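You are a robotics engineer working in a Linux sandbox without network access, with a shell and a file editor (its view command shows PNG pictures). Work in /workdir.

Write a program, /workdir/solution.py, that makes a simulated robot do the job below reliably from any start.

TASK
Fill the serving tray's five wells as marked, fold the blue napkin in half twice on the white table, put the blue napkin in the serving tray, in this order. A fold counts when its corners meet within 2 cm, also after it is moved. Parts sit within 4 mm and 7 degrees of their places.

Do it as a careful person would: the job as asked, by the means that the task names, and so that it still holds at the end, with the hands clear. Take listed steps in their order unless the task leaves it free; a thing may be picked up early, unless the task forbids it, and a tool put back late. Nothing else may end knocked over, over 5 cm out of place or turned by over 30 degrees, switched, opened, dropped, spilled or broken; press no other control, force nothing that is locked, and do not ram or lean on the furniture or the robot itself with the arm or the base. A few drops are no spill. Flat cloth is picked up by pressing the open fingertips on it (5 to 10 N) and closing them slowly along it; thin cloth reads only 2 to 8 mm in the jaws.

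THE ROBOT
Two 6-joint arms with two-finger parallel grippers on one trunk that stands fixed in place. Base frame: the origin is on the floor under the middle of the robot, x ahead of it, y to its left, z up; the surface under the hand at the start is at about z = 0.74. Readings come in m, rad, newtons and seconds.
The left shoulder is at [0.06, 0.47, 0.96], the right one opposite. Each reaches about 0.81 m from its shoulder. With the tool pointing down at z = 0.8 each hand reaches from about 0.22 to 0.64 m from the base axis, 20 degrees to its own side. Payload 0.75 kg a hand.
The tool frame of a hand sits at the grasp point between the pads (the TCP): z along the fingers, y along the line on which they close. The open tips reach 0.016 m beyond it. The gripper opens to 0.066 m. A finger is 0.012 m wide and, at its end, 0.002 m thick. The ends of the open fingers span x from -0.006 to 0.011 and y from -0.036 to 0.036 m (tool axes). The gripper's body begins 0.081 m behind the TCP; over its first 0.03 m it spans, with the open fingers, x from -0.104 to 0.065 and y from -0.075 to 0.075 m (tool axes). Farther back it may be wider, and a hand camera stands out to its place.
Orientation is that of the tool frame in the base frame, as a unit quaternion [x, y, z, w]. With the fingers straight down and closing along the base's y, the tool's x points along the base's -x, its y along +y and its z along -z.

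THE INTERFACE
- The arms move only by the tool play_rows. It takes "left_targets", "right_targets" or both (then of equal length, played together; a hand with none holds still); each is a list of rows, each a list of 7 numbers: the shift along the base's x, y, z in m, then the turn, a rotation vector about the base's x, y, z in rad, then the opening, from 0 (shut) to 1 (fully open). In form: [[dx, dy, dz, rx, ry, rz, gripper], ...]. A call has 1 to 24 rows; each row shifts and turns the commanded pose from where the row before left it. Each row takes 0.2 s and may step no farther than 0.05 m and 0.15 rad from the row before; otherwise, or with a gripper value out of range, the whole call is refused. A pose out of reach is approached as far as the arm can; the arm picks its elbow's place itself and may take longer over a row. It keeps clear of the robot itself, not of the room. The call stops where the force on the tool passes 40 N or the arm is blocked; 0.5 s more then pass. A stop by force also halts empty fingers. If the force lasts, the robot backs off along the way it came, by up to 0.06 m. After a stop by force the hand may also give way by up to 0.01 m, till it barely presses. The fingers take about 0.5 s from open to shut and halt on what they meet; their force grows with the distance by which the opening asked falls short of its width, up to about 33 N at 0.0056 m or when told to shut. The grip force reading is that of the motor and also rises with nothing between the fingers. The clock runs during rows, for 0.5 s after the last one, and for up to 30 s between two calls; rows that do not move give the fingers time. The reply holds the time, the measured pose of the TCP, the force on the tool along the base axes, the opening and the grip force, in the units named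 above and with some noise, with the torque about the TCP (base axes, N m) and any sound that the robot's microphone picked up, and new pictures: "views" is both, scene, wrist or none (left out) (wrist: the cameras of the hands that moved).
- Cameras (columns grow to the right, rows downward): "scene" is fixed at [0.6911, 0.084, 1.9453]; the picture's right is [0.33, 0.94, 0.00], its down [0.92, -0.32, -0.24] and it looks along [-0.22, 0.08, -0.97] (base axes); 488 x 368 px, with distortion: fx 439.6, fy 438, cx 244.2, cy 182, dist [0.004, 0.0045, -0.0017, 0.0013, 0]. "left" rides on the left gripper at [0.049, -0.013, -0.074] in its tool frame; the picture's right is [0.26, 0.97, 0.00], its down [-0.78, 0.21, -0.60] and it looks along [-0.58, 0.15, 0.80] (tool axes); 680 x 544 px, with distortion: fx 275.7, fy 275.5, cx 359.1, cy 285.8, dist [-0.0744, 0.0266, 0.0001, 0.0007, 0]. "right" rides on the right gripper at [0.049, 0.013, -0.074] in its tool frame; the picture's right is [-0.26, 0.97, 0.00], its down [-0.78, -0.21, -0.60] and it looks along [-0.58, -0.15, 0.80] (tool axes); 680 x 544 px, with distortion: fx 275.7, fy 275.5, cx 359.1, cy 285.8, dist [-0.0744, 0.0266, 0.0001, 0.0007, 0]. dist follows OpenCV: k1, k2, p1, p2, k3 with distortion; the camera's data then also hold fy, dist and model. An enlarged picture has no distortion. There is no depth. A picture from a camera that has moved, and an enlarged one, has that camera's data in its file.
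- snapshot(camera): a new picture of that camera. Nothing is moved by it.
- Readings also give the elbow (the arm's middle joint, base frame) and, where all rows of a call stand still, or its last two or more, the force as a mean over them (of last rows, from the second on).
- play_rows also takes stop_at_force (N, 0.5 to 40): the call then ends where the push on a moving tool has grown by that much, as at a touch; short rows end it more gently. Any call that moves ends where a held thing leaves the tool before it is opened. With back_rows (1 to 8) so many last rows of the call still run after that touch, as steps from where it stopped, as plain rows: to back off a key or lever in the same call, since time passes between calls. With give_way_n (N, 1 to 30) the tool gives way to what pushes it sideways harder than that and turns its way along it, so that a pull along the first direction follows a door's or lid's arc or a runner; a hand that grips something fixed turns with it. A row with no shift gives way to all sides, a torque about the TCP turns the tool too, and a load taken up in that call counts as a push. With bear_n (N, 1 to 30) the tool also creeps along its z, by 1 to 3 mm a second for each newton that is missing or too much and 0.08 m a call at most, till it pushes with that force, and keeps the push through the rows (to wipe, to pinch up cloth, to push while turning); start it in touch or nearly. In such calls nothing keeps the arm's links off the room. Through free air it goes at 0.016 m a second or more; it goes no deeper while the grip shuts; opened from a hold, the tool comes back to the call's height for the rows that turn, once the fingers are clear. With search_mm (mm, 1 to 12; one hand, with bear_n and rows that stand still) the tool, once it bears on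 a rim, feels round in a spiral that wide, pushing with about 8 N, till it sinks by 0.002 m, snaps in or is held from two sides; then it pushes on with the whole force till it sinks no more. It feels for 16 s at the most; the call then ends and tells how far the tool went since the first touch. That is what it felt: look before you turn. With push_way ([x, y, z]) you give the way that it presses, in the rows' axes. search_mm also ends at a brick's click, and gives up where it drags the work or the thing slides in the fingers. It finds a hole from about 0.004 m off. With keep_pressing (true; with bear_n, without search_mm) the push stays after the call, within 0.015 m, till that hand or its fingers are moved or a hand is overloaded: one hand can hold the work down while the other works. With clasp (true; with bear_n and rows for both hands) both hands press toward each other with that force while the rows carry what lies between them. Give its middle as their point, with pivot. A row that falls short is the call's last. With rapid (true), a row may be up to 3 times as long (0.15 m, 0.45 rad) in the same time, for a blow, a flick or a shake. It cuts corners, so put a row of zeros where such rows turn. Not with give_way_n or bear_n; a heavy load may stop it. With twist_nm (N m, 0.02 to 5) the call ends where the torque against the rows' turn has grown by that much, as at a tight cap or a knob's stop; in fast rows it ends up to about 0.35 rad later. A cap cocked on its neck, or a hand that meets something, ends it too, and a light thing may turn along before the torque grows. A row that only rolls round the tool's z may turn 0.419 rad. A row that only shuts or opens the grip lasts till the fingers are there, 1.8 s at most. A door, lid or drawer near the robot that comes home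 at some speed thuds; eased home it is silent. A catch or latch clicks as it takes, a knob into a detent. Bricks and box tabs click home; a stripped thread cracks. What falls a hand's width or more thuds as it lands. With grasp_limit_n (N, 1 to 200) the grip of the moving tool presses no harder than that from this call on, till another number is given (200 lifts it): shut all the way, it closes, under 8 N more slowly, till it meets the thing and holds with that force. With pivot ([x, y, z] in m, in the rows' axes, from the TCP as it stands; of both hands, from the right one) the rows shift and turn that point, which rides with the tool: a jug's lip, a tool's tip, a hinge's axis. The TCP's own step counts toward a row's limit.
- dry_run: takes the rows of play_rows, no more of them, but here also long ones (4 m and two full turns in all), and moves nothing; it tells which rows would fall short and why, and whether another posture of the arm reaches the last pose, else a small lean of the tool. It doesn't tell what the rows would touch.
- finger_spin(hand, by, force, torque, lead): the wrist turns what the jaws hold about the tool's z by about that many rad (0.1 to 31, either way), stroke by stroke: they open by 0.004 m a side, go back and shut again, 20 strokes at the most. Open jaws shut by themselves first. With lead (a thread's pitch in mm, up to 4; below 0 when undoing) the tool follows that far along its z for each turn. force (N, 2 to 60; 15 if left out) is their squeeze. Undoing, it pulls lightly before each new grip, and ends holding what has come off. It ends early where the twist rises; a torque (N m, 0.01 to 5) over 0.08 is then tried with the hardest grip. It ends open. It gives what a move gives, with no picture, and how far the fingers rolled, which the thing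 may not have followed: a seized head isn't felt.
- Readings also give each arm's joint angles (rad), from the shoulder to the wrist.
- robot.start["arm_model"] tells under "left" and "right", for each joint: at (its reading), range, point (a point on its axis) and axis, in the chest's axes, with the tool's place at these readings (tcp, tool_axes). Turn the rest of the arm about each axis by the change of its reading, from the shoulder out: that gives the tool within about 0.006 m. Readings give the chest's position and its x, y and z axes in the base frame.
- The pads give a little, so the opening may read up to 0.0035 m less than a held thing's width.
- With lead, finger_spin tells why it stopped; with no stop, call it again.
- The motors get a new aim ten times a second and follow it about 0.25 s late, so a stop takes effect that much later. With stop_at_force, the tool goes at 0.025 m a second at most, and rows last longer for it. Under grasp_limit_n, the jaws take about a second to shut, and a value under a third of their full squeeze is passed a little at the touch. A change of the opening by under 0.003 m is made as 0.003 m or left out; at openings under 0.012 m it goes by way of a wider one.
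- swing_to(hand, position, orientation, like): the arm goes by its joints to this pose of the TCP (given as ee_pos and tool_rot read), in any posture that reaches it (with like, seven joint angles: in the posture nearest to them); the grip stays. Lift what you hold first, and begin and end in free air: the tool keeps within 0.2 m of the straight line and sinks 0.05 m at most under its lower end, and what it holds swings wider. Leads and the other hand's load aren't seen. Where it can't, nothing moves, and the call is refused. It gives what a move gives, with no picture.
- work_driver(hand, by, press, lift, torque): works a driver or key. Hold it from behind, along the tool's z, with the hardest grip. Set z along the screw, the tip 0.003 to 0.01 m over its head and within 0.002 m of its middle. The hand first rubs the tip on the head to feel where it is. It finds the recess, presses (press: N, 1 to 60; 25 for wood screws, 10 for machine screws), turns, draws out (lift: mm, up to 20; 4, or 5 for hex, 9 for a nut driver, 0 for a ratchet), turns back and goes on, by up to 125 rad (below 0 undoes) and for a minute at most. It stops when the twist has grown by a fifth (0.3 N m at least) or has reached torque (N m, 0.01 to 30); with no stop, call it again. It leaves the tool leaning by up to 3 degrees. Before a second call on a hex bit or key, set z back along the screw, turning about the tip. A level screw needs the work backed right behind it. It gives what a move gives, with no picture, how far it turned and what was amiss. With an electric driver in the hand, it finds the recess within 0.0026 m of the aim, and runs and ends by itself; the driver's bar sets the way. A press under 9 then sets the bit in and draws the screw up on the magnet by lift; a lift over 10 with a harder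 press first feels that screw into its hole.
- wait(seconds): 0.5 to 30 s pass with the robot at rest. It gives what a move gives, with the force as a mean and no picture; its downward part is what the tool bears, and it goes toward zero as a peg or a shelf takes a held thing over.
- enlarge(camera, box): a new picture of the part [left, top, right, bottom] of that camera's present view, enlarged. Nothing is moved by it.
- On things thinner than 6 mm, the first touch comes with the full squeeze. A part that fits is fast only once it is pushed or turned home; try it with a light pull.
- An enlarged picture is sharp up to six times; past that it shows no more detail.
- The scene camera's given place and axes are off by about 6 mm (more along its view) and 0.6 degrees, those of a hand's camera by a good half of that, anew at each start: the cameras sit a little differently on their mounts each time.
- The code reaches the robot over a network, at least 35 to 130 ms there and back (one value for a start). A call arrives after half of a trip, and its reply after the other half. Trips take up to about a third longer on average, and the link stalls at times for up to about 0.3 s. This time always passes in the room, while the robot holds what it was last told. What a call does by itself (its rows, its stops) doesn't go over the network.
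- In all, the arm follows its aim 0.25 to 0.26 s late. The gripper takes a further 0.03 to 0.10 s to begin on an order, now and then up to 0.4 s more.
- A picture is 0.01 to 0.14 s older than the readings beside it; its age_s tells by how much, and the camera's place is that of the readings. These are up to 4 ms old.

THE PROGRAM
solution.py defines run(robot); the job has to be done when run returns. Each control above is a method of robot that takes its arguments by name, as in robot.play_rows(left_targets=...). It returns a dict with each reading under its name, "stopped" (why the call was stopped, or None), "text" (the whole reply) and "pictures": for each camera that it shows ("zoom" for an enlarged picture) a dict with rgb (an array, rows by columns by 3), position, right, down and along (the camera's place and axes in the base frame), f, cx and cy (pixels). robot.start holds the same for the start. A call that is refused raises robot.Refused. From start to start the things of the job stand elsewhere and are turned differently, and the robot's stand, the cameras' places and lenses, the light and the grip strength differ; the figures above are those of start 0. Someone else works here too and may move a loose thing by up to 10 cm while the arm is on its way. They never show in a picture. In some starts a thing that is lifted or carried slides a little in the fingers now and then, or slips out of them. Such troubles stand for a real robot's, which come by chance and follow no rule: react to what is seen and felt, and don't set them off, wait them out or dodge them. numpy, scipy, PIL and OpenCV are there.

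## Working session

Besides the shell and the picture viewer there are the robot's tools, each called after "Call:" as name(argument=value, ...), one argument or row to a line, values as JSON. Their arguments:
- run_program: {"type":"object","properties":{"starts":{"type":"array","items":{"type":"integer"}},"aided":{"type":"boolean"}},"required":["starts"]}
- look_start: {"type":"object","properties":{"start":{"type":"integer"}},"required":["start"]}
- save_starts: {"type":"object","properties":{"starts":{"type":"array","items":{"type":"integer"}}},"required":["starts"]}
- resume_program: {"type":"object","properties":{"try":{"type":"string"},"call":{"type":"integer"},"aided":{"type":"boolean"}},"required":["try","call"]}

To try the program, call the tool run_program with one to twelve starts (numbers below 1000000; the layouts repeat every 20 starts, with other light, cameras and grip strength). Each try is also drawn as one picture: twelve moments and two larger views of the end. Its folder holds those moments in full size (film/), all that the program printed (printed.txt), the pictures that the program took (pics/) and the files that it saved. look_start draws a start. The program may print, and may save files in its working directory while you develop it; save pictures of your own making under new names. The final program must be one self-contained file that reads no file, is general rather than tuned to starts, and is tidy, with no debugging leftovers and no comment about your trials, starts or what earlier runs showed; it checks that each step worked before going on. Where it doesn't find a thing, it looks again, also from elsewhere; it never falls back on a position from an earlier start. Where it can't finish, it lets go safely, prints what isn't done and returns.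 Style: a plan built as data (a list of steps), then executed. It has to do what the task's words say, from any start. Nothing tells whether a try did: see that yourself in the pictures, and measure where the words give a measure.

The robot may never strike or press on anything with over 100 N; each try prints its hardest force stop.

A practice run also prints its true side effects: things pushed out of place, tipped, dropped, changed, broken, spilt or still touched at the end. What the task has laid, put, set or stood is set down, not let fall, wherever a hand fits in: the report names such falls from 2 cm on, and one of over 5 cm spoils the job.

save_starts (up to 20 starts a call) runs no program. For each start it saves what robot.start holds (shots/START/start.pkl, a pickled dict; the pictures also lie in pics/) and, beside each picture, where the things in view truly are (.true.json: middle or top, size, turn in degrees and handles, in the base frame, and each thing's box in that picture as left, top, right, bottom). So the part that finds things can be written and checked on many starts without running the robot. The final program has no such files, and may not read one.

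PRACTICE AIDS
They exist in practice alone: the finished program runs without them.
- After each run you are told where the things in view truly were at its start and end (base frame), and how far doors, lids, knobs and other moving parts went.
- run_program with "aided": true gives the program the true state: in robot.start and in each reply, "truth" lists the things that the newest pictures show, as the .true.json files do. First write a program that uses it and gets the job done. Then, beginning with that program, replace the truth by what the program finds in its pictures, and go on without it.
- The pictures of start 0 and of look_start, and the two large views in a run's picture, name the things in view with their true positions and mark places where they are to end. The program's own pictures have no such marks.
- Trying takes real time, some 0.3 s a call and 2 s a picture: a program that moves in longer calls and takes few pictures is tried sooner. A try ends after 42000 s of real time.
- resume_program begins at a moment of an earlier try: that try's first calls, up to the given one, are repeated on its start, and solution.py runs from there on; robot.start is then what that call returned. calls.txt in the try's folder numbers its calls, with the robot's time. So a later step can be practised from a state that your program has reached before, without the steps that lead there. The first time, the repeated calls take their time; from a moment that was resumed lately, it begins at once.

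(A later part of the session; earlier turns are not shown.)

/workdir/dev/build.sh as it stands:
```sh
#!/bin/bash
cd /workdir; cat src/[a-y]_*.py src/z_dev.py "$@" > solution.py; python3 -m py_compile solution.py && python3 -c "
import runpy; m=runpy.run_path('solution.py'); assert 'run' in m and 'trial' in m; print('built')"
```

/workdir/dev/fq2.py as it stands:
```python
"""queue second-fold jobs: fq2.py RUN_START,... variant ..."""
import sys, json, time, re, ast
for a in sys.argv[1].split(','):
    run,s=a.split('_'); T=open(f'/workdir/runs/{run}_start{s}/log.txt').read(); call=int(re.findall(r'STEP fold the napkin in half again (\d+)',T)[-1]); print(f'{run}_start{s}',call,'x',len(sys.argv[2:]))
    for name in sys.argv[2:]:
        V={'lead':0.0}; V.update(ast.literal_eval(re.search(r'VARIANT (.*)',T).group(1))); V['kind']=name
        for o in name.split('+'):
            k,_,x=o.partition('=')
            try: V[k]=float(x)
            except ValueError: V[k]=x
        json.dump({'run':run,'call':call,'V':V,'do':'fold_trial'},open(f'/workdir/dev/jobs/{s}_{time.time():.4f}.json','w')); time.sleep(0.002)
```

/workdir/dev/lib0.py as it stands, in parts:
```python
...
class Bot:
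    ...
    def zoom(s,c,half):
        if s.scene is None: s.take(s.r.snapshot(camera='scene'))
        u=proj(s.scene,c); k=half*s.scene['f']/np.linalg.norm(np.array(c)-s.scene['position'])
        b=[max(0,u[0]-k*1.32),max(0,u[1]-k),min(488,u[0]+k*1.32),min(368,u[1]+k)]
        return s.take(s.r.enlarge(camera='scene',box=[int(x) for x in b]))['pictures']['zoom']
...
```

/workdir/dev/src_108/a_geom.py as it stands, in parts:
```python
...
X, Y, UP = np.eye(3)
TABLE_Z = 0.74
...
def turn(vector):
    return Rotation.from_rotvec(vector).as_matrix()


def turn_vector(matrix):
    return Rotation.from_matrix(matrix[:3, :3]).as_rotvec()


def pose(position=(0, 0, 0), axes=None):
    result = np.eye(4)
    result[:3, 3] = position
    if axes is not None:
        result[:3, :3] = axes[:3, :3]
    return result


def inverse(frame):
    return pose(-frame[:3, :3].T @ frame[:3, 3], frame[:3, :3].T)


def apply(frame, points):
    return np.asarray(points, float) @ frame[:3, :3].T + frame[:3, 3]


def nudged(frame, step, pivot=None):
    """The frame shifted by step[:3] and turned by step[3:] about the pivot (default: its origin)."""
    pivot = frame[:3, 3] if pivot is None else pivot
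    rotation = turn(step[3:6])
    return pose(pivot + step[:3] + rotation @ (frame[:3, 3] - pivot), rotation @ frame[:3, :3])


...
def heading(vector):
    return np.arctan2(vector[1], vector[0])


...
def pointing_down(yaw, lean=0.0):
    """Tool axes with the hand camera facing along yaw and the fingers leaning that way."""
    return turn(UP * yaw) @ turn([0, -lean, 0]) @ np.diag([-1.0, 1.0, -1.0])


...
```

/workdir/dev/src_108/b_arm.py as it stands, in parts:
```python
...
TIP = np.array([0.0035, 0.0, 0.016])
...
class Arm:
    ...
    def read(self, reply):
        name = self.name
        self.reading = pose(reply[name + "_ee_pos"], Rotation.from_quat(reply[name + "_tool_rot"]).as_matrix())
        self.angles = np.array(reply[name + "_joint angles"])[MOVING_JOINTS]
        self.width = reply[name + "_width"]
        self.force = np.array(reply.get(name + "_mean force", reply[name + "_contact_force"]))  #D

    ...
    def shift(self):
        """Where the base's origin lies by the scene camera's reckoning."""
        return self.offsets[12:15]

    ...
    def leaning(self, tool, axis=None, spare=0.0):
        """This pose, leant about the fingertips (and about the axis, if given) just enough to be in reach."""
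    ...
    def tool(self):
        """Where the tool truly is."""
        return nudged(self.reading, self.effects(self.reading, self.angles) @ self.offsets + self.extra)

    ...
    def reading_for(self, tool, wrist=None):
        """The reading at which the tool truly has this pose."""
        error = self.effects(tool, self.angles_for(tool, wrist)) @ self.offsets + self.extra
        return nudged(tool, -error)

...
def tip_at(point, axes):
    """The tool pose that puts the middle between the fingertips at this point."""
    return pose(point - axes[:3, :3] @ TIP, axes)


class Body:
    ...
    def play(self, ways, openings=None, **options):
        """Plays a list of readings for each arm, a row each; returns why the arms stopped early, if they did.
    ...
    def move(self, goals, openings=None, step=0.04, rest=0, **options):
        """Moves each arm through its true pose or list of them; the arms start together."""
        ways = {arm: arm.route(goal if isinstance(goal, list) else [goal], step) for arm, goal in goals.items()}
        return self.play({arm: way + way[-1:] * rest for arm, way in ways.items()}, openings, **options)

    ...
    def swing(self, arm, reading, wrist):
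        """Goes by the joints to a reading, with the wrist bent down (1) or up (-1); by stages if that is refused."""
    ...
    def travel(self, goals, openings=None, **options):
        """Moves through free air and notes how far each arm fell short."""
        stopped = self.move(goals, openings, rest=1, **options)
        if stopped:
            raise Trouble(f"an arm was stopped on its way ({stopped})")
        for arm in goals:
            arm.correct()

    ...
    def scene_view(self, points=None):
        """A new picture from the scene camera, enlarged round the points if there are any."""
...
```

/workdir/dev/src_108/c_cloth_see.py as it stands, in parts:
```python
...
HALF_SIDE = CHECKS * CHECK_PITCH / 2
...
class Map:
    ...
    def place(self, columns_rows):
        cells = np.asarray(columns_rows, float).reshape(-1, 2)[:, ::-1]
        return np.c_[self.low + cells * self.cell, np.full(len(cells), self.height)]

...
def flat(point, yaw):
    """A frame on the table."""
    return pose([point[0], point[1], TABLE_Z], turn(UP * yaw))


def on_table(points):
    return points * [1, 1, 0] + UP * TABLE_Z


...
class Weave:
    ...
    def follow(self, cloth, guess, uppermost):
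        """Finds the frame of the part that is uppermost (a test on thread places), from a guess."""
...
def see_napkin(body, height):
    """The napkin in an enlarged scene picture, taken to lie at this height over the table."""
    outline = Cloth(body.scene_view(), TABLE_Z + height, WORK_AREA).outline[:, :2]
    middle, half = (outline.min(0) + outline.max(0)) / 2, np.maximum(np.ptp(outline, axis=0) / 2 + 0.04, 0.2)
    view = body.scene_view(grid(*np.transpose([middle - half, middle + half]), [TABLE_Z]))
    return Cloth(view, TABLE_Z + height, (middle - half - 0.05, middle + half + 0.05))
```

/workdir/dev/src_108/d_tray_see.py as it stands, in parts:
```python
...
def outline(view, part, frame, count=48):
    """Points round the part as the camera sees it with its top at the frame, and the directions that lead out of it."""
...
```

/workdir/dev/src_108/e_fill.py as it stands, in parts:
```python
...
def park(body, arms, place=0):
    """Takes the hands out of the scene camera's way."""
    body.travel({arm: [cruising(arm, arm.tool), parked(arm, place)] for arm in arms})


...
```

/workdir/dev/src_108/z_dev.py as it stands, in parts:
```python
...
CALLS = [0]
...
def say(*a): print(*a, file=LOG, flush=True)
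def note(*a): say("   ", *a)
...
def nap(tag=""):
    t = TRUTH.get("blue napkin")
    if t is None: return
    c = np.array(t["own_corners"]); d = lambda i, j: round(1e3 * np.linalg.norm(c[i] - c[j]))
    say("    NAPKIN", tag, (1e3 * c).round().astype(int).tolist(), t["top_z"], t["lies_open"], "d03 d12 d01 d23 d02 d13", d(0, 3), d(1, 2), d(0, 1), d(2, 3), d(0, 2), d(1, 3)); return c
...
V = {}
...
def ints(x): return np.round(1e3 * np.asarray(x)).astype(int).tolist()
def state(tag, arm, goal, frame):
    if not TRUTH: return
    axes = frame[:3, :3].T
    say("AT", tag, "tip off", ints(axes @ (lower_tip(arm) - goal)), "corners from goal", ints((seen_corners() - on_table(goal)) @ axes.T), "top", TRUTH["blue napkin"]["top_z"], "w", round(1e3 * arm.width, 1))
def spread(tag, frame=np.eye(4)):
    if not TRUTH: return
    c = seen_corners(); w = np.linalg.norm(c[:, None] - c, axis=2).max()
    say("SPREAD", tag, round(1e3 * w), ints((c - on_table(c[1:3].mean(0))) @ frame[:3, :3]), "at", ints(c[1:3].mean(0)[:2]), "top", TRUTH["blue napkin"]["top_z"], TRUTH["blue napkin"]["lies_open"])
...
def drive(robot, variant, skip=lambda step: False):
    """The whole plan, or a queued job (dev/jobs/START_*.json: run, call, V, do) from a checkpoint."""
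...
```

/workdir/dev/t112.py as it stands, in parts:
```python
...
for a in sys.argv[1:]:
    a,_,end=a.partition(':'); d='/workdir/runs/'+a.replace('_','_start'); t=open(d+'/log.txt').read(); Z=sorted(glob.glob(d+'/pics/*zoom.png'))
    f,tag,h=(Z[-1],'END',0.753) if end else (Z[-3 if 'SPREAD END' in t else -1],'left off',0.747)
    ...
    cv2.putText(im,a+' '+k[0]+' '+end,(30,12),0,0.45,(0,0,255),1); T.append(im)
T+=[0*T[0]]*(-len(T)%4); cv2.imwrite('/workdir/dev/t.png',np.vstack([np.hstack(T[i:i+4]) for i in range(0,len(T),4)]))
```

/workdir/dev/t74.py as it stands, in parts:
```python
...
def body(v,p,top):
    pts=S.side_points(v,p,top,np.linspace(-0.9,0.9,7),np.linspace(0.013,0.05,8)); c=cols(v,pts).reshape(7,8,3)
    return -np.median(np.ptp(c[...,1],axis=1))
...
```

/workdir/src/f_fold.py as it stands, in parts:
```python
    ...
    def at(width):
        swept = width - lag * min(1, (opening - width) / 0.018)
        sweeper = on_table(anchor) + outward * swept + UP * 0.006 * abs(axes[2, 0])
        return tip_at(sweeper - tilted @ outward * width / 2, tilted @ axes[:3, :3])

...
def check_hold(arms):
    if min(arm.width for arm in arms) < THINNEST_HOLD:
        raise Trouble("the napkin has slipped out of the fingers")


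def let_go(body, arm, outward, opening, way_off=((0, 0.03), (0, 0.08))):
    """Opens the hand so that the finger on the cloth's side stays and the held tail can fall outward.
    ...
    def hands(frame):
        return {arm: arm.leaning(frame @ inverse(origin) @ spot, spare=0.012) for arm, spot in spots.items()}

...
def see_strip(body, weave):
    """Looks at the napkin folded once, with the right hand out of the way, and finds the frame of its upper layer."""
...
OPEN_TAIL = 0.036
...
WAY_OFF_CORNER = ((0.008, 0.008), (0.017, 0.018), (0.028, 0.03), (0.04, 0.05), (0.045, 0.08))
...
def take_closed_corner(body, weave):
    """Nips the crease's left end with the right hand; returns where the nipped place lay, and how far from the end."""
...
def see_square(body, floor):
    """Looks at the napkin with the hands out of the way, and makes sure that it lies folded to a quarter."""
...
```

```bash
cd /workdir && sed -n 408,440p src/b_arm.py; cat > dev/e37.py <<'E'
OFFS = {"old": WAY_OFF_CORNER, "up": ((0, 0.03), (0, 0.08)),
        "T": ((0.012, 0.012), (0.03, 0.04), (0.04, 0.08)),
        "R": ((0.01, -0.002), (0.022, -0.002), (0.034, 0.004), (0.044, 0.025), (0.048, 0.07)),
        "L": ((0.008, -0.008), (0.02, -0.013), (0.034, -0.013), (0.044, 0.0), (0.048, 0.07))}
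def peek(body, weave, tag):
    if V.get("peek"):
        body.scene_view(np.array([weave.at(x, y) for x in (-0.02, 0.2) for y in (-0.22, 0.0)])); say("PEEK", tag, CALLS[0])
def fold_again(body, tray, weave):
    """Lifts the strip's left end by both corners, draws the strip along, and lays that end over on the other one."""
    left, right = body.left, body.right
    see_strip(body, weave)
    held = (weave.at(HALF_SIDE, HALF_SIDE) - apply(left.tool, TIP)) @ weave.frame[:3, :3]; note("held", ints(held))
    anchor, depth = take_closed_corner(body, weave)
    tips = {right: anchor, left: on_table(apply(left.tool, TIP))}
    across = weave.frame[:3, 0]
    origin = flat(tips[left], heading(across))
    holds = {arm: inverse(origin) @ tip_at(tip + (arm is right) * 0.002 * across, arm.tool)
             for arm, tip in tips.items()}
    tilts = {right: turn_vector(turn(X * np.radians(V.get("tilt", 0))) @ turn(Y * np.radians(V.get("back", 0)))),
             left: turn_vector(turn(X * np.radians(V.get("ltilt", 0))) @ turn(-Y * np.radians(V.get("lback", 0))))}

    def carry(frames, step, leads=((0, 0, 0),) * 3, **options):
        """Takes both holds through the frames, the right one ahead and higher by the leads."""
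        goals = {arm: [arm.leaning(frame @ pose(np.r_[0, -lead, rise] * (arm is right))
                                   @ nudged(hold, np.r_[0, 0, 0, share * tilts[arm]], apply(hold, TIP)), spare=0.004)
                       for frame, (lead, rise, share) in zip(frames, leads)] for arm, hold in holds.items()}
        body.travel(goals, step=step, **options)
        hands(body)
        check_hold(holds)

    def laid(back, height):
        corner = flat(weave.at(HALF_SIDE, -HALF_SIDE), heading(weave.frame[:3, 0]))
        return corner @ pose([0.002 - held[0], OPEN_TAIL + 0.007 + back + V.get("short", 0) / 1e3, height])

    carry([origin @ pose([0, 0, 0.05])], 0.02, views="wrist")
    top = pose([origin[0, 3], 0.14 + left.shift[1], TABLE_Z + 0.19])
    carry([origin @ pose([0, 0.01, 0.11]), top], 0.025, [(0, -0.008, 0)] * 2, views="wrist")
    drawn = see_napkin(body, 0.0035)
    end = drawn.outline[drawn.outline[:, 1] < drawn.outline[:, 1].min() + 0.06]
    guess = flat([end[:, 0].max() - HALF_SIDE - 0.003, end[:, 1].min() + HALF_SIDE + 0.005], 0.0)
    weave.follow(drawn, guess, lambda threads: (threads[:, 0] > 0.05) & (threads[:, 1] < -0.06))
    state("drawn", left, weave.at(HALF_SIDE, -HALF_SIDE), weave.frame); note("yaw", np.degrees(heading(weave.frame[:3, 0])), np.degrees(heading(across)))
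    holds[right][:2, 3] += [-0.005 - V["side"], depth - OPEN_TAIL - V["lead"] - apply(inverse(origin), anchor)[1]]
    rlow = V.get("rlow", 0) / 1e3
    ways = (((0.145, 0.156, -0.011, -0.008, 0.2), (0.052, 0.07, 0.0, 0.003, 0.8)),
            ((0.027, 0.046, -0.002, 0.008, 1),),
            ((0.002, 0.022, -0.004, 0.012 - rlow / 2, 1), (-0.002, 0.014, -0.005, 0.014 - rlow, 1)))
    for places, step in zip(ways, (0.02, 0.012, 0.012)):
        carry([laid(*place[:2]) for place in places], step, [place[2:] for place in places], views="both")
    state("laid", left, weave.at(HALF_SIDE, -HALF_SIDE), weave.frame)
    let_go(body, right, -weave.frame[:3, 1], V.get("ropen", 44) / 1e3, OFFS[V.get("roff", "up")])
    park(body, [right]); nap("parked"); peek(body, weave, "parked")
    let_go(body, left, -weave.frame[:3, 1], 0.046, OFFS[V.get("off", "old")])
    spread("left off", weave.frame)
    body.move({left: left.leaning(top @ holds[left], spare=0.004)})
    body.swing(left, left.reading_for(pose([0.36, 0.25, 1.0], pointing_down(-1.6)), 1), 1)
    see_square(body, 0.0)
def fold_trial(body, tray, weave):
    say("STEP fold again (job)", V.get("kind")); fold_again(body, tray, weave); say("STEP lay the")
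def trial(robot): drive(robot, lambda s: {})
E
dev/build.sh dev/e37.py && python3 dev/fq2.py 110_345 peek=1+roff=R peek=1+back=35+tilt=28+roff=T
```

```text
    def ease(self, arm, point, target, step=0.006, **options):
        """Brings a point of the tool's frame to a target near by, with the shoulder's lift and the wrist alone.

        The tool tilts a little, but no stiff joint has to turn back against its friction.
        """
        angles, start, shift = arm.angles_for(arm.aim), apply(arm.aim, point), target - apply(arm.aim_tool, point)
        shares = np.linspace(0, 1, int(np.linalg.norm(shift) / step) + 2)[1:]
        way = [arm.bring(angles, [1, 3, 4], point, start + share * shift) for share in shares]
        stopped = self.play({arm: way + way[-1:]}, **options)
        arm.correct()
        return stopped

    def hand_view(self, arm):
        """What the hand camera shows now."""
        if arm.name not in self.pictures:
            self.pictures.update(self.robot.snapshot(camera=arm.name)["pictures"])
        return arm.view(self.pictures[arm.name])

    def scene_view(self, points=None):
        """A new picture from the scene camera, enlarged round the points if there are any."""
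        if points is None:
            view = View(self.robot.snapshot(camera="scene")["pictures"]["scene"])
        else:
            pixels = self.overview.project(points)
            low = np.clip(pixels.min(0), 0, self.overview.size - 20)
            high = np.clip(pixels.max(0), low + 20, self.overview.size)
            view = View(self.robot.enlarge(camera="scene", box=[int(v) for v in (*low, *high)])["pictures"]["zoom"])
        view.camera[:3, 3] += self.scene_shift
        return view
built
110_start345 161 x 2
```

```bash
cd /workdir && rm dev/jobs/345_*.json && python3 dev/fq2.py 110_345 peek=1+roff=R peek=1+back=35+tilt=28+roff=T+ropen=30
```

```text
110_start345 161 x 2
```

Call:
resume_program(
  try="110_start345",
  call=161,
  aided=true,
)

```text
start 345: the program ran to its end; ended at 388 s after 29 calls; force stops 0; side effects: none; picture: runs/111_start345/film.png
truly, at the start (base frame, m): serving tray middle [0.476, 0.392, 0.756], turned 81.0 degrees; juice glass middle [0.499, 0.475, 0.786], turned 81.0 degrees; green dip pot middle [0.586, 0.416, 0.769], turned 81.0 degrees; yellow butter pot middle [0.57, 0.317, 0.767], turned 81.0 degrees; white salt shaker middle [0.471, 0.297, 0.773], turned 81.0 degrees; black pepper shaker middle [0.484, 0.381, 0.773], turned 81.0 degrees; blue napkin middle [0.479, -0.053, 0.74], its own corners [[0.296, 0.136, 0.741], [0.293, -0.227, 0.741], [0.653, -0.236, 0.741], [0.656, 0.127, 0.741]], 100% lying open; white table top [0.57, 0.13, 0.74], turned -90.0 degrees; serving tray top [0.517, 0.386, 0.746], turned 81.0 degrees
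truly, at the end (base frame, m): serving tray middle [0.475, 0.393, 0.756], turned 81.0 degrees; juice glass middle [0.333, 0.301, 0.798], turned 46.0 degrees; green dip pot middle [0.341, 0.371, 0.781], turned 33.0 degrees; yellow butter pot middle [0.351, 0.432, 0.779], turned 94.0 degrees; white salt shaker middle [0.361, 0.486, 0.785], turned 150.0 degrees; black pepper shaker middle [0.368, 0.531, 0.785], turned 104.0 degrees; blue napkin middle [0.458, 0.003, 0.744], its own corners [[0.562, -0.066, 0.741], [0.552, -0.071, 0.741], [0.552, -0.074, 0.742], [0.548, -0.07, 0.743]], 27% lying open; white table top [0.57, 0.13, 0.74], turned -90.0 degrees; serving tray top [0.516, 0.386, 0.746], turned 81.0 degrees; yellow screw cap middle [0.33, -0.493, 0.757], turned 0.0 degrees; blue screw cap middle [0.33, -0.558, 0.757], turned 0.0 degrees; red screw cap middle [0.33, -0.428, 0.757], turned 0.0 degrees; green screw cap middle [0.33, -0.623, 0.757], turned 0.0 degrees; white dripper middle [0.405, -0.501, 0.76], turned 0.0 degrees; white dripper middle [0.405, -0.549, 0.76], turned 0.0 degrees; white dripper middle [0.405, -0.453, 0.76], turned 0.0 degrees
```

Call:
resume_program(
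  try="110_start345",
  call=161,
  aided=true,
)

```text
start 345: the program ran to its end; ended at 388 s after 29 calls; force stops 0; side effects: none; picture: runs/112_start345/film.png
truly, at the start (base frame, m): serving tray middle [0.476, 0.392, 0.756], turned 81.0 degrees; juice glass middle [0.499, 0.475, 0.786], turned 81.0 degrees; green dip pot middle [0.586, 0.416, 0.769], turned 81.0 degrees; yellow butter pot middle [0.57, 0.317, 0.767], turned 81.0 degrees; white salt shaker middle [0.471, 0.297, 0.773], turned 81.0 degrees; black pepper shaker middle [0.484, 0.381, 0.773], turned 81.0 degrees; blue napkin middle [0.479, -0.053, 0.74], its own corners [[0.296, 0.136, 0.741], [0.293, -0.227, 0.741], [0.653, -0.236, 0.741], [0.656, 0.127, 0.741]], 100% lying open; white table top [0.57, 0.13, 0.74], turned -90.0 degrees; serving tray top [0.517, 0.386, 0.746], turned 81.0 degrees
truly, at the end (base frame, m): serving tray middle [0.475, 0.393, 0.756], turned 81.0 degrees; juice glass middle [0.333, 0.301, 0.798], turned 46.0 degrees; green dip pot middle [0.341, 0.371, 0.781], turned 33.0 degrees; yellow butter pot middle [0.351, 0.432, 0.779], turned 94.0 degrees; white salt shaker middle [0.361, 0.486, 0.785], turned 150.0 degrees; black pepper shaker middle [0.368, 0.531, 0.785], turned 104.0 degrees; blue napkin middle [0.457, -0.003, 0.744], its own corners [[0.566, -0.065, 0.742], [0.557, -0.071, 0.741], [0.557, -0.074, 0.742], [0.552, -0.07, 0.743]], 27% lying open; white table top [0.57, 0.13, 0.74], turned -90.0 degrees; serving tray top [0.516, 0.386, 0.746], turned 81.0 degrees; yellow screw cap middle [0.33, -0.493, 0.757], turned 0.0 degrees; blue screw cap middle [0.33, -0.558, 0.757], turned 0.0 degrees; red screw cap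 middle [0.33, -0.428, 0.757], turned 0.0 degrees; green screw cap middle [0.33, -0.623, 0.757], turned 0.0 degrees; white dripper middle [0.405, -0.501, 0.76], turned 0.0 degrees; white dripper middle [0.405, -0.549, 0.76], turned 0.0 degrees; white dripper middle [0.405, -0.453, 0.76], turned 0.0 degrees
```

```bash
cd /workdir; for r in 111 112; do grep -E "JOB|hands|AT laid|NAPKIN (opened|parked)|SPREAD|PEEK|square|TROUBLE|CRASH" runs/${r}_start345/log.txt | cut -c1-170; ls runs/${r}_start345/pics | tail -12 | tr '\n' ' '; echo; done
```

```text
JOB {'run': '110', 'call': 161, 'V': {'lead': 0.016, 'side': 0.0, 'kind': 'peek=1+roff=R', 'peek': 1.0, 'roff': 'R'}, 'do': 'fold_trial'}
    hands 62 [-119, 3, -4] [-108.  -38.  -23.] [-78.  24. 100.]
    hands 61 [-112, -18, -5] [-113.  -39.  -16.] [-61.  27.  83.]
    hands 62 [-112, -11, -12] [-127.  -54.   -5.] [-36.  54.  52.]
    hands 71 [-111, -37, -3] [-123.  -41.   -1.] [-70.  20.  86.]
    hands 71 [-119, -35, 6] [-124.  -39.    2.] [-85.  18. 102.]
    hands 65 [-119, -29, 17] [-127.  -39.    7.] [-108.   16.  123.]
AT laid tip off [-30, 41, 11] corners from goal [[7, 65, 26], [1, 2, 1], [1, -1, 2], [-11, 57, 30]] top 0.773 w 2.0
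    NAPKIN opened [[552, -12, 765], [551, -74, 741], [551, -77, 742], [536, -21, 770]] 0.771 0.27 d03 d12 d01 d23 d02 d13 19 3 66 64 69 62
    NAPKIN parked [[553, -12, 765], [551, -74, 741], [551, -77, 742], [536, -22, 770]] 0.772 0.27 d03 d12 d01 d23 d02 d13 20 3 67 64 69 61
PEEK parked 183
    NAPKIN opened [[562, -66, 741], [552, -71, 741], [552, -74, 742], [548, -70, 743]] 0.766 0.27 d03 d12 d01 d23 d02 d13 15 3 11 6 13 5
SPREAD left off 15 [[10, 6, 1], [0, 2, 1], [0, -2, 2], [-4, 3, 3]] at [548, -69] top 0.766 0.27
    square [191, 186]
218_right.json 218_right.png 220_zoom.json 220_zoom.png 221_left.json 221_left.png 222_left.json 222_left.png 227_scene.json 227_scene.png 228_zoom.json 228_zoom.png 
JOB {'run': '110', 'call': 161, 'V': {'lead': 0.016, 'side': 0.0, 'kind': 'peek=1+back=35+tilt=28+roff=T+ropen=30', 'peek': 1.0, 'back': 35.0, 'tilt': 28.0, 'roff': 'T', 
    hands 62 [-119, 3, -4] [-108.  -38.  -23.] [-78.  24.  99.]
    hands 61 [-112, -18, -5] [-113.  -39.  -17.] [-62.  28.  85.]
    hands 63 [-112, -11, -11] [-127.  -55.   -5.] [-36.  54.  54.]
    hands 70 [-109, -39, -3] [-123.  -40.    0.] [ 65.  23. -41.]
    hands 73 [-121, -35, 6] [-125.  -39.    3.] [ 78.  33. -55.]
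    hands 74 [-119, -31, 14] [-127.  -39.    8.] [ 85.  34. -66.]
AT laid tip off [-30, 41, 11] corners from goal [[7, 64, 27], [2, 3, 1], [2, 0, 2], [-10, 56, 30]] top 0.77 w 2.0
    NAPKIN opened [[554, -15, 767], [554, -75, 741], [555, -78, 742], [538, -23, 771]] 0.772 0.27 d03 d12 d01 d23 d02 d13 18 3 65 64 68 62
    NAPKIN parked [[555, -15, 767], [556, -74, 741], [556, -77, 742], [539, -24, 771]] 0.772 0.27 d03 d12 d01 d23 d02 d13 19 3 64 63 67 61
PEEK parked 183
    NAPKIN opened [[566, -65, 742], [557, -71, 741], [557, -74, 742], [552, -70, 743]] 0.766 0.27 d03 d12 d01 d23 d02 d13 15 3 11 6 13 5
SPREAD left off 15 [[10, 7, 2], [0, 2, 1], [0, -2, 2], [-5, 3, 3]] at [553, -69] top 0.766 0.27
    square [188, 189]
219_right.json 219_right.png 221_zoom.json 221_zoom.png 222_left.json 222_left.png 223_left.json 223_left.png 228_scene.json 228_scene.png 229_zoom.json 229_zoom.png 
```

```bash
cd /workdir && cat > dev/t121.py <<'E'
"""the peek and the final plan view of fold jobs"""
import sys,glob,cv2,numpy as np
T=[]
for a in sys.argv[1:]:
    Z=sorted(glob.glob('/workdir/runs/'+a.replace('_','_start')+'/pics/*zoom.png'))
    im=cv2.imread(Z[-2]); im=cv2.resize(im,(380,int(380*im.shape[0]/im.shape[1])),interpolation=cv2.INTER_AREA)[:340]
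    cv2.putText(im,a,(4,12),0,0.45,(0,0,255),1); T.append(im)
h=max(t.shape[0] for t in T); T=[np.pad(t,((0,h-t.shape[0]),(0,0),(0,0))) for t in T]
T+=[0*T[0]]*(-len(T)%3); A=np.vstack([np.hstack(T[i:i+3]) for i in range(0,len(T),3)])
B=cv2.imread('/workdir/dev/t.png'); w=max(A.shape[1],B.shape[1])
cv2.imwrite('/workdir/dev/t.png',np.vstack([np.pad(x,((0,0),(0,w-x.shape[1]),(0,0))) for x in (A,B)]))
E
python3 dev/t112.py 111_345 112_345 && python3 dev/t121.py 111_345 112_345
```

```text
(no output)
```

View /workdir/dev/t.png

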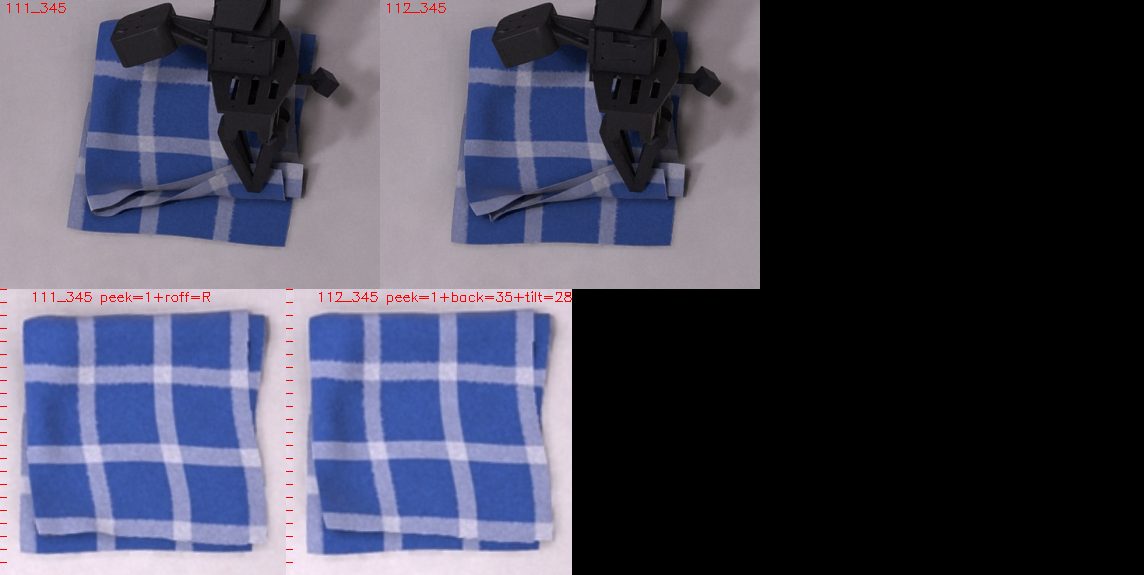

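```bash
cd /workdir && python3 - <<'E'
s=open('dev/e37.py').read()
old=s[s.index('    let_go(body, right, -weave.frame[:3, 1], V.get("ropen"'):s.index('    spread("left off"')]
new='''    out, ropen, roff, loff = -weave.frame[:3, 1], V.get("ropen", 44) / 1e3, OFFS[V.get("roff", "up")], OFFS[V.get("off", "old")]
    if V.get("order") == "both":
        let_go2(body, out, {right: (ropen, roff), left: (0.046, loff)}); park(body, [right])
    elif V.get("order") == "left":
        let_go(body, left, out, 0.046, loff); hands(body)
        let_go(body, right, out, ropen, roff); park(body, [right])
    else:
        let_go(body, right, out, ropen, roff)
        park(body, [right]); nap("parked"); peek(body, weave, "parked")
        let_go(body, left, out, 0.046, loff)
'''
s=s.replace(old,new).replace("corner @ pose([0.002 - held[0],","corner @ pose([0.002 - V.get('in', 0) / 1e3 - held[0],")
s=s.replace('def fold_again','''def let_go2(body, outward, plans):
    widths, ways, away = {}, {}, {}
    for arm, (opening, way_off) in plans.items():
        apart = arm.tool[:3, 1] * np.sign(arm.tool[:3, 1] @ outward)
        widths[arm] = np.linspace(0.014, opening, 4)
        tools = [pose(arm.tool[:3, 3] + apart * width / 2, arm.tool) for width in widths[arm]]
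        ways[arm] = [arm.reading_for(tool) for tool in tools]
        away[arm] = [arm.leaning(pose(out * outward + height * UP) @ tools[-1], spare=0.004) for out, height in way_off]
    body.play(ways, widths, views="wrist"); nap("opened"); hands(body)
    body.move(away, step=0.015, views="wrist"); hands(body)
def fold_again''',1)
open('dev/e37.py','w').write(s)
E
dev/build.sh dev/e37.py && python3 dev/fq2.py 110_345 order=both+roff=R+in=4 order=both+back=35+tilt=28+roff=T+ropen=30+in=4 order=left+back=35+tilt=28+roff=T+ropen=30+in=4
```

```text
built
110_start345 161 x 3
```

Call:
resume_program(
  try="110_start345",
  call=161,
  aided=true,
)

```text
start 345: the program ran to its end; ended at 384 s after 26 calls; force stops 0; side effects: none; picture: runs/113_start345/film.png
truly, at the start (base frame, m): serving tray middle [0.476, 0.392, 0.756], turned 81.0 degrees; juice glass middle [0.499, 0.475, 0.786], turned 81.0 degrees; green dip pot middle [0.586, 0.416, 0.769], turned 81.0 degrees; yellow butter pot middle [0.57, 0.317, 0.767], turned 81.0 degrees; white salt shaker middle [0.471, 0.297, 0.773], turned 81.0 degrees; black pepper shaker middle [0.484, 0.381, 0.773], turned 81.0 degrees; blue napkin middle [0.479, -0.053, 0.74], its own corners [[0.296, 0.136, 0.741], [0.293, -0.227, 0.741], [0.653, -0.236, 0.741], [0.656, 0.127, 0.741]], 100% lying open; white table top [0.57, 0.13, 0.74], turned -90.0 degrees; serving tray top [0.517, 0.386, 0.746], turned 81.0 degrees
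truly, at the end (base frame, m): serving tray middle [0.475, 0.393, 0.756], turned 81.0 degrees; juice glass middle [0.333, 0.301, 0.798], turned 46.0 degrees; green dip pot middle [0.341, 0.371, 0.781], turned 33.0 degrees; yellow butter pot middle [0.351, 0.432, 0.779], turned 94.0 degrees; white salt shaker middle [0.361, 0.486, 0.785], turned 150.0 degrees; black pepper shaker middle [0.368, 0.531, 0.785], turned 104.0 degrees; blue napkin middle [0.45, -0.02, 0.744], its own corners [[0.563, -0.082, 0.742], [0.557, -0.069, 0.741], [0.558, -0.072, 0.742], [0.55, -0.087, 0.741]], 26% lying open; white table top [0.57, 0.13, 0.74], turned -90.0 degrees; serving tray top [0.516, 0.386, 0.746], turned 81.0 degrees; yellow screw cap middle [0.33, -0.493, 0.757], turned 0.0 degrees; blue screw cap middle [0.33, -0.558, 0.757], turned 0.0 degrees; red screw cap middle [0.33, -0.428, 0.757], turned 0.0 degrees; green screw cap middle [0.33, -0.623, 0.757], turned 0.0 degrees; white dripper middle [0.405, -0.501, 0.76], turned 0.0 degrees; white dripper middle [0.405, -0.549, 0.76], turned 0.0 degrees; white dripper middle [0.405, -0.453, 0.76], turned 0.0 degrees
```

Call:
resume_program(
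  try="110_start345",
  call=161,
  aided=true,
)

```text
start 345: the program ran to its end; ended at 384 s after 26 calls; force stops 0; side effects: none; picture: runs/114_start345/film.png
truly, at the start (base frame, m): serving tray middle [0.476, 0.392, 0.756], turned 81.0 degrees; juice glass middle [0.499, 0.475, 0.786], turned 81.0 degrees; green dip pot middle [0.586, 0.416, 0.769], turned 81.0 degrees; yellow butter pot middle [0.57, 0.317, 0.767], turned 81.0 degrees; white salt shaker middle [0.471, 0.297, 0.773], turned 81.0 degrees; black pepper shaker middle [0.484, 0.381, 0.773], turned 81.0 degrees; blue napkin middle [0.479, -0.053, 0.74], its own corners [[0.296, 0.136, 0.741], [0.293, -0.227, 0.741], [0.653, -0.236, 0.741], [0.656, 0.127, 0.741]], 100% lying open; white table top [0.57, 0.13, 0.74], turned -90.0 degrees; serving tray top [0.517, 0.386, 0.746], turned 81.0 degrees
truly, at the end (base frame, m): serving tray middle [0.475, 0.393, 0.756], turned 81.0 degrees; juice glass middle [0.333, 0.301, 0.798], turned 46.0 degrees; green dip pot middle [0.341, 0.371, 0.781], turned 33.0 degrees; yellow butter pot middle [0.351, 0.432, 0.779], turned 94.0 degrees; white salt shaker middle [0.361, 0.486, 0.785], turned 150.0 degrees; black pepper shaker middle [0.368, 0.531, 0.785], turned 104.0 degrees; blue napkin middle [0.44, -0.019, 0.744], its own corners [[0.552, -0.085, 0.741], [0.549, -0.062, 0.741], [0.55, -0.065, 0.742], [0.54, -0.089, 0.741]], 27% lying open; white table top [0.57, 0.13, 0.74], turned -90.0 degrees; serving tray top [0.516, 0.386, 0.746], turned 81.0 degrees; yellow screw cap middle [0.33, -0.493, 0.757], turned 0.0 degrees; blue screw cap middle [0.33, -0.558, 0.757], turned 0.0 degrees; red screw cap middle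 [0.33, -0.428, 0.757], turned 0.0 degrees; green screw cap middle [0.33, -0.623, 0.757], turned 0.0 degrees; white dripper middle [0.405, -0.549, 0.76], turned 0.0 degrees; white dripper middle [0.405, -0.453, 0.76], turned 0.0 degrees; dripper stand middle [0.405, -0.525, 0.748], turned -90.0 degrees
```

Call:
resume_program(
  try="110_start345",
  call=161,
  aided=true,
)

```text
start 345: the program ran to its end; ended at 387 s after 28 calls; force stops 0; side effects: none; picture: runs/115_start345/film.png
truly, at the start (base frame, m): serving tray middle [0.476, 0.392, 0.756], turned 81.0 degrees; juice glass middle [0.499, 0.475, 0.786], turned 81.0 degrees; green dip pot middle [0.586, 0.416, 0.769], turned 81.0 degrees; yellow butter pot middle [0.57, 0.317, 0.767], turned 81.0 degrees; white salt shaker middle [0.471, 0.297, 0.773], turned 81.0 degrees; black pepper shaker middle [0.484, 0.381, 0.773], turned 81.0 degrees; blue napkin middle [0.479, -0.053, 0.74], its own corners [[0.296, 0.136, 0.741], [0.293, -0.227, 0.741], [0.653, -0.236, 0.741], [0.656, 0.127, 0.741]], 100% lying open; white table top [0.57, 0.13, 0.74], turned -90.0 degrees; serving tray top [0.517, 0.386, 0.746], turned 81.0 degrees
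truly, at the end (base frame, m): serving tray middle [0.475, 0.393, 0.756], turned 81.0 degrees; juice glass middle [0.333, 0.301, 0.798], turned 46.0 degrees; green dip pot middle [0.341, 0.371, 0.781], turned 33.0 degrees; yellow butter pot middle [0.351, 0.432, 0.779], turned 94.0 degrees; white salt shaker middle [0.361, 0.486, 0.785], turned 150.0 degrees; black pepper shaker middle [0.368, 0.531, 0.785], turned 104.0 degrees; blue napkin middle [0.436, -0.015, 0.744], its own corners [[0.549, -0.055, 0.751], [0.553, -0.049, 0.741], [0.555, -0.051, 0.742], [0.542, -0.066, 0.744]], 27% lying open; white table top [0.57, 0.13, 0.74], turned -90.0 degrees; serving tray top [0.516, 0.386, 0.746], turned 81.0 degrees; yellow screw cap middle [0.33, -0.493, 0.757], turned 0.0 degrees; blue screw cap middle [0.33, -0.558, 0.757], turned 0.0 degrees; red screw cap middle [0.33, -0.428, 0.757], turned 0.0 degrees; green screw cap middle [0.33, -0.623, 0.757], turned 0.0 degrees; white dripper middle [0.405, -0.549, 0.76], turned 0.0 degrees; white dripper middle [0.405, -0.453, 0.76], turned 0.0 degrees; dripper stand middle [0.405, -0.525, 0.748], turned -90.0 degrees
```

```bash
cd /workdir; for r in 113 114 115; do grep -E "STEP fold|hands|AT laid|NAPKIN (opened|parked)|SPREAD|TROUBLE|CRASH" runs/${r}_start345/log.txt | sed 2,6d | cut -c1-110; done; python3 dev/t112.py 113_345 114_345 115_345
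```

```text
STEP fold again (job) order=both+roff=R+in=4
    hands 66 [-118, -34, 13] [-124.  -35.    5.] [-117.   16.  131.]
AT laid tip off [-34, 40, 14] corners from goal [[-1, 71, 21], [8, 0, 1], [9, -3, 2], [-14, 57, 32]] top 0.776
    NAPKIN opened [[541, -4, 767], [557, -69, 741], [558, -72, 742], [525, -17, 766]] 0.772 0.26 d03 d12 d01 d
    hands 70 [-107, -40, -6] [-129.  -36.   12.] [-126.   15.  136.]
    hands 71 [-100, -46, -14] [-135.  -38.   22.] [-111.    9.  117.]
SPREAD left off 20 [[4, -12, 2], [0, 2, 1], [0, -2, 2], [-9, -16, 1]] at [553, -67] top 0.768 0.26
STEP fold again (job) order=both+back=35+tilt=28+roff=T+ropen=30+in=4
    hands 72 [-114, -33, 12] [-122.  -34.    3.] [ 84.  34. -66.]
AT laid tip off [-36, 38, 14] corners from goal [[-4, 69, 20], [5, 5, 1], [5, 2, 2], [-17, 55, 32]] top 0.772 
    NAPKIN opened [[532, -6, 768], [548, -63, 741], [549, -66, 742], [518, -19, 765]] 0.769 0.25 d03 d12 d01 d
    hands 59 [-115, -28, -12] [-127.  -36.   10.] [ 83.  36. -67.]
    hands 62 [-108, -28, -15] [-138.  -40.   25.] [ 68.  41. -54.]
SPREAD left off 29 [[0, -22, 1], [0, 2, 1], [0, -2, 2], [-12, -25, 1]] at [545, -60] top 0.767 0.27
STEP fold again (job) order=left+back=35+tilt=28+roff=T+ropen=30+in=4
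    hands 71 [-111, -35, 13] [-123.  -34.    5.] [ 81.  36. -65.]
AT laid tip off [-39, 38, 12] corners from goal [[-3, 64, 27], [6, 17, 1], [7, 14, 2], [-18, 54, 31]] top 0.77
    NAPKIN opened [[546, -49, 759], [552, -50, 741], [553, -53, 742], [536, -63, 759]] 0.779 0.27 d03 d12 d01 
    hands 23 [-123, 23, -79] [-137.  -38.   25.] [ 81.  36. -65.]
    NAPKIN opened [[547, -56, 751], [552, -50, 741], [553, -52, 742], [540, -67, 744]] 0.766 0.26 d03 d12 d01 
SPREAD left off 21 [[-6, -4, 11], [-1, 1, 1], [1, -1, 2], [-14, -15, 4]] at [550, -46] top 0.766 0.27
```

View /workdir/dev/t.png

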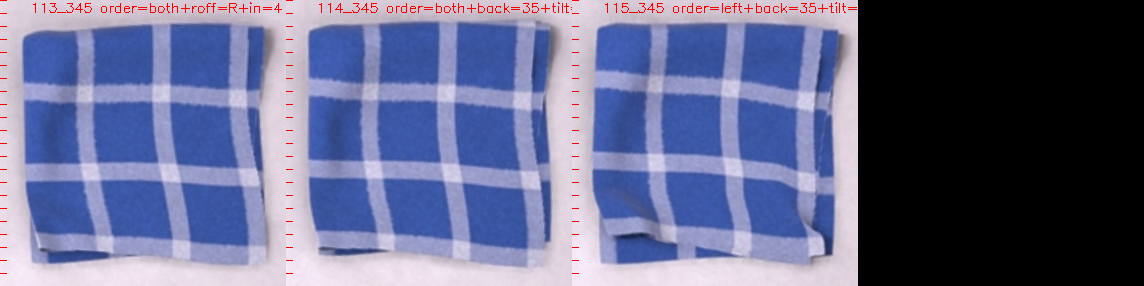

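```bash
cd /workdir && cat src/c_cloth_see.py | cut -c1-200; sed -n 1,200p src/g_carry.py | cut -c1-170 | grep -n "see_square\|def \|press(\|pinch(" 
```

```text
# ---------------------------------------------------------------- seeing the napkin

CHECK_LOOK = (0.85, 0.52, 0.17, 0.25)
CHECK_PITCH, STRIPE, CHECKS = 0.0603, 0.0133, 6
HALF_SIDE = CHECKS * CHECK_PITCH / 2
WORK_AREA = ((0.16, -0.42), (0.86, 0.62))


class Map:
    """A picture redrawn as seen from straight above, on a level plane; rows run along x and columns along y."""

    def __init__(self, view, low, high, height, cell=0.001):
        self.low, self.cell, self.height = np.array(low[:2], float), cell, height
        axes = [np.arange(a, b, cell) for a, b in zip(low[:2], high[:2])]
        self.points = grid(*axes, [height]).reshape(len(axes[0]), len(axes[1]), 3)
        pixels = view.project(self.points)
        self.seen = view.sees(pixels, 0)
        self.rgb = view.colour(pixels, 0.5) * self.seen[..., None]
        bright = self.rgb[self.seen] if self.seen.any() else np.ones((1, 3))
        self.white = np.median(bright[bright.min(1) >= np.percentile(bright.min(1), 85)], 0)
        self.shade = self.rgb / np.maximum(self.white, 1)

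    def place(self, columns_rows):
        cells = np.asarray(columns_rows, float).reshape(-1, 2)[:, ::-1]
        return np.c_[self.low + cells * self.cell, np.full(len(cells), self.height)]

    def cells(self, points):
        return ((np.asarray(points)[..., :2] - self.low) / self.cell)[..., ::-1]

    def blueness(self):
        red, _, blue = np.moveaxis(self.shade, -1, 0)
        return (blue - red) / (blue + red + 0.1)


def check_edges(plan):
    """The outlines of the napkin's dark squares."""
    dark = plan.blueness() > 0.27
    red = cv2.GaussianBlur(plan.shade[..., 0], (0, 0), 0.8)
    slope = np.stack(np.gradient(cv2.GaussianBlur(red, (0, 0), 1.2))[::-1], -1)
    edges = Edges()
    for outline in cv2.findContours(dark.astype(np.uint8), cv2.RETR_LIST, cv2.CHAIN_APPROX_NONE)[0]:
        if cv2.contourArea(outline) * plan.cell ** 2 < 4e-4:
            continue
        cells = outline[::8, 0].astype(np.float32)
        outward = unit(sample(slope, cells))
        offsets = np.arange(-4, 4.1, 0.25)
        rise = np.maximum(np.gradient(sample(red, cells[:, None] + outward[:, None] * offsets[:, None]), axis=1), 0)
        weights = np.maximum(rise - 0.5 * rise.max(1, keepdims=True), 0) + 1e-9
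        cells = cells + outward * ((weights * offsets).sum(1) / weights.sum(1))[:, None]
        across = np.c_[outward[:, ::-1], np.zeros(len(cells))]
        edges += Edges(plan.place(cells), np.cross(UP, across), [CHECK_LOOK] * len(cells))[rise.sum(1) > 0.2]
    return edges


def flat(point, yaw):
    """A frame on the table."""
    return pose([point[0], point[1], TABLE_Z], turn(UP * yaw))


def on_table(points):
    return points * [1, 1, 0] + UP * TABLE_Z


def rigid_fit(points, places):
    """The level shift and turn that take the points closest to the places."""
    a, b = points - points.mean(0), places - places.mean(0)
    rotation = turn(UP * np.arctan2(np.cross(a, b)[:, 2].sum(), (a * b)[:, :2].sum()))
    return pose(places.mean(0) - rotation @ points.mean(0), rotation)


class Cloth:
    """What a picture shows of the napkin: its outline, the middles of its whole dark squares, and their edges."""

    def __init__(self, view, height, area):
        self.plan = plan = Map(view, *area, height)
        self.blue = blue = cv2.GaussianBlur(plan.blueness(), (0, 0), 1.0) * (plan.shade[..., 2] > 0.3)
        squares = cv2.morphologyEx((blue > 0.27).astype(np.uint8), cv2.MORPH_OPEN, np.ones((5, 5)))
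        near_squares = cv2.dilate(squares, np.ones((45, 45)))
        cloth = cv2.morphologyEx((blue > 0.045) * near_squares, cv2.MORPH_CLOSE, np.ones((5, 5)))
        labels, count = ndimage.label(cv2.morphologyEx(cloth, cv2.MORPH_OPEN, np.ones((3, 3))))
        darks = ndimage.sum(blue > 0.27, labels, np.arange(count + 1))
        if darks[1:].max(initial=0) * plan.cell ** 2 < 0.003:
            raise Trouble("the napkin is not in sight")
        mask = ndimage.binary_fill_holes(labels == 1 + darks[1:].argmax())
        contours, _ = cv2.findContours(mask.astype(np.uint8), cv2.RETR_EXTERNAL, cv2.CHAIN_APPROX_NONE)
        self.outline = plan.place(contours[0])
        self.edges = check_edges(plan)
        red = cv2.GaussianBlur(plan.shade[..., 0], (0, 0), 0.8)
        dark = mask & (red < (np.median(red[mask & (blue > 0.27)]) + np.median(red[mask & (blue < 0.2)])) / 2)
        dark = cv2.morphologyEx(dark.astype(np.uint8), cv2.MORPH_OPEN, np.ones((7, 7)))
        _, _, stats, middles = cv2.connectedComponentsWithStats(dark)
        sizes = stats[:, cv2.CC_STAT_AREA] * (plan.cell / (CHECK_PITCH - STRIPE)) ** 2
        self.squares = plan.place(middles[(sizes > 0.8) & (sizes < 1.25)])

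    def box(self):
        """The frame of the smallest rectangle round the outline, turned by 45 degrees at most, and its sides."""
        corners = cv2.boxPoints(cv2.minAreaRect(self.outline[:, :2].astype(np.float32)))
        frame = flat(corners.mean(0), wrap(4 * heading(corners[1] - corners[0])) / 4)
        return frame, np.ptp(apply(inverse(frame), self.outline), axis=0)[:2]

    def border(self, point, outward, width=0.015):
        """The outline's outermost place on the line through the point."""
        offsets = self.outline - point
        reach = offsets[abs(offsets @ np.cross(UP, outward)) < width] @ outward
        if not len(reach):
            raise Trouble("the napkin's border is hidden")
        return point + outward * np.median(reach[reach > reach.max() - 0.006])

    def blueness_at(self, points):
        return sample(self.blue, self.plan.cells(points))

    def lightness_at(self, points):
        return sample(self.plan.shade, self.plan.cells(points)).min(-1)


class Weave:
    """The napkin's own shape, taken while it lies open: where its threads run, in a frame at its middle.

    Once it is folded, the frame is that of the layer which was last seen on top.
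    """

    def __init__(self):
        self.frame, self.threads, self.squares, self.weights = np.eye(4), None, None, None

    def learn(self, cloth):
        frame, _ = cloth.box()
        if len(cloth.squares) < 30:
            raise Trouble("the napkin is not seen lying open")
        local = apply(inverse(frame), cloth.squares)[:, :2]
        index = np.round((local - (local.min(0) + local.max(0)) / 2) / CHECK_PITCH - 0.5) + 0.5
        self.threads = np.c_[index * CHECK_PITCH, np.zeros(len(index))]
        for axis, way in enumerate(np.eye(3)[:2]):
            beyond = [cloth.squares[index[:, axis] * side > 2] + side * CHECK_PITCH / 2 * frame[:3, axis]
                      for side in (-1, 1)]
            low, high = (np.median(cloth.blueness_at(points)) for points in beyond)
            self.threads += np.sign(low - high) * STRIPE / 2 * way
        self.frame = rigid_fit(self.threads, cloth.squares)
        self.squares = apply(inverse(self.frame), cloth.squares)
        nearness = self.nearness(self.threads)
        self.weights = np.linalg.solve(nearness + 0.01 * np.eye(len(nearness)), self.squares - self.threads)

    def nearness(self, threads):
        distances = np.linalg.norm(np.reshape(threads, (-1, 1, 3)) - self.threads, axis=2)
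        return np.exp(-0.5 * (distances / 0.08) ** 2)

    def at(self, along, across):
        """Where the point lies that is that far from the middle, counted along the threads."""
        threads = np.stack(np.broadcast_arrays(along, across, 0.0), -1)
        return on_table(apply(self.frame, threads + (self.nearness(threads) @ self.weights).reshape(threads.shape)))

    def follow(self, cloth, guess, uppermost):
        """Finds the frame of the part that is uppermost (a test on thread places), from a guess."""
        own = self.squares[uppermost(self.threads)]
        for reach in (0.029, 0.015, 0.006):
            distances = np.linalg.norm(apply(guess, own)[:, None] - cloth.squares, axis=2)
            matched = distances.min(1, initial=1) < reach
            if matched.sum() < max(2, len(own) / 2):
                raise Trouble("the napkin's top layer does not lie flat")
            guess = rigid_fit(own[matched], cloth.squares[distances.argmin(1)[matched]])
        self.frame = guess


def see_napkin(body, height):
    """The napkin in an enlarged scene picture, taken to lie at this height over the table."""
    outline = Cloth(body.scene_view(), TABLE_Z + height, WORK_AREA).outline[:, :2]
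    middle, half = (outline.min(0) + outline.max(0)) / 2, np.maximum(np.ptp(outline, axis=0) / 2 + 0.04, 0.2)
    view = body.scene_view(grid(*np.transpose([middle - half, middle + half]), [TABLE_Z]))
    return Cloth(view, TABLE_Z + height, (middle - half - 0.05, middle + half + 0.05))
8:def towing(start, end, sweep):
23:def towing_heights(tray, frames):
36:def crosses_wells(tray):
41:def passes_glass(tray):
46:def bay_frame(tray):
52:def way_in(tray, start, end):
61:def lay_in_tray(body, tray):
66:        square = see_square(body, 0.0); spread("before carry")
71:        if pinch(body, square.edges[(square.edges.points - anchor) @ ahead < -0.01], {arm: hold}, 4, 0.022):
87:def straighten(body, tray, part):
107:def check_tray(body, tray):
110:    square = see_square(body, FLOOR_TOP); spread("END")
124:def make_plan():
136:def run(robot):
144:            with suppress(Trouble, robot.Refused):
```

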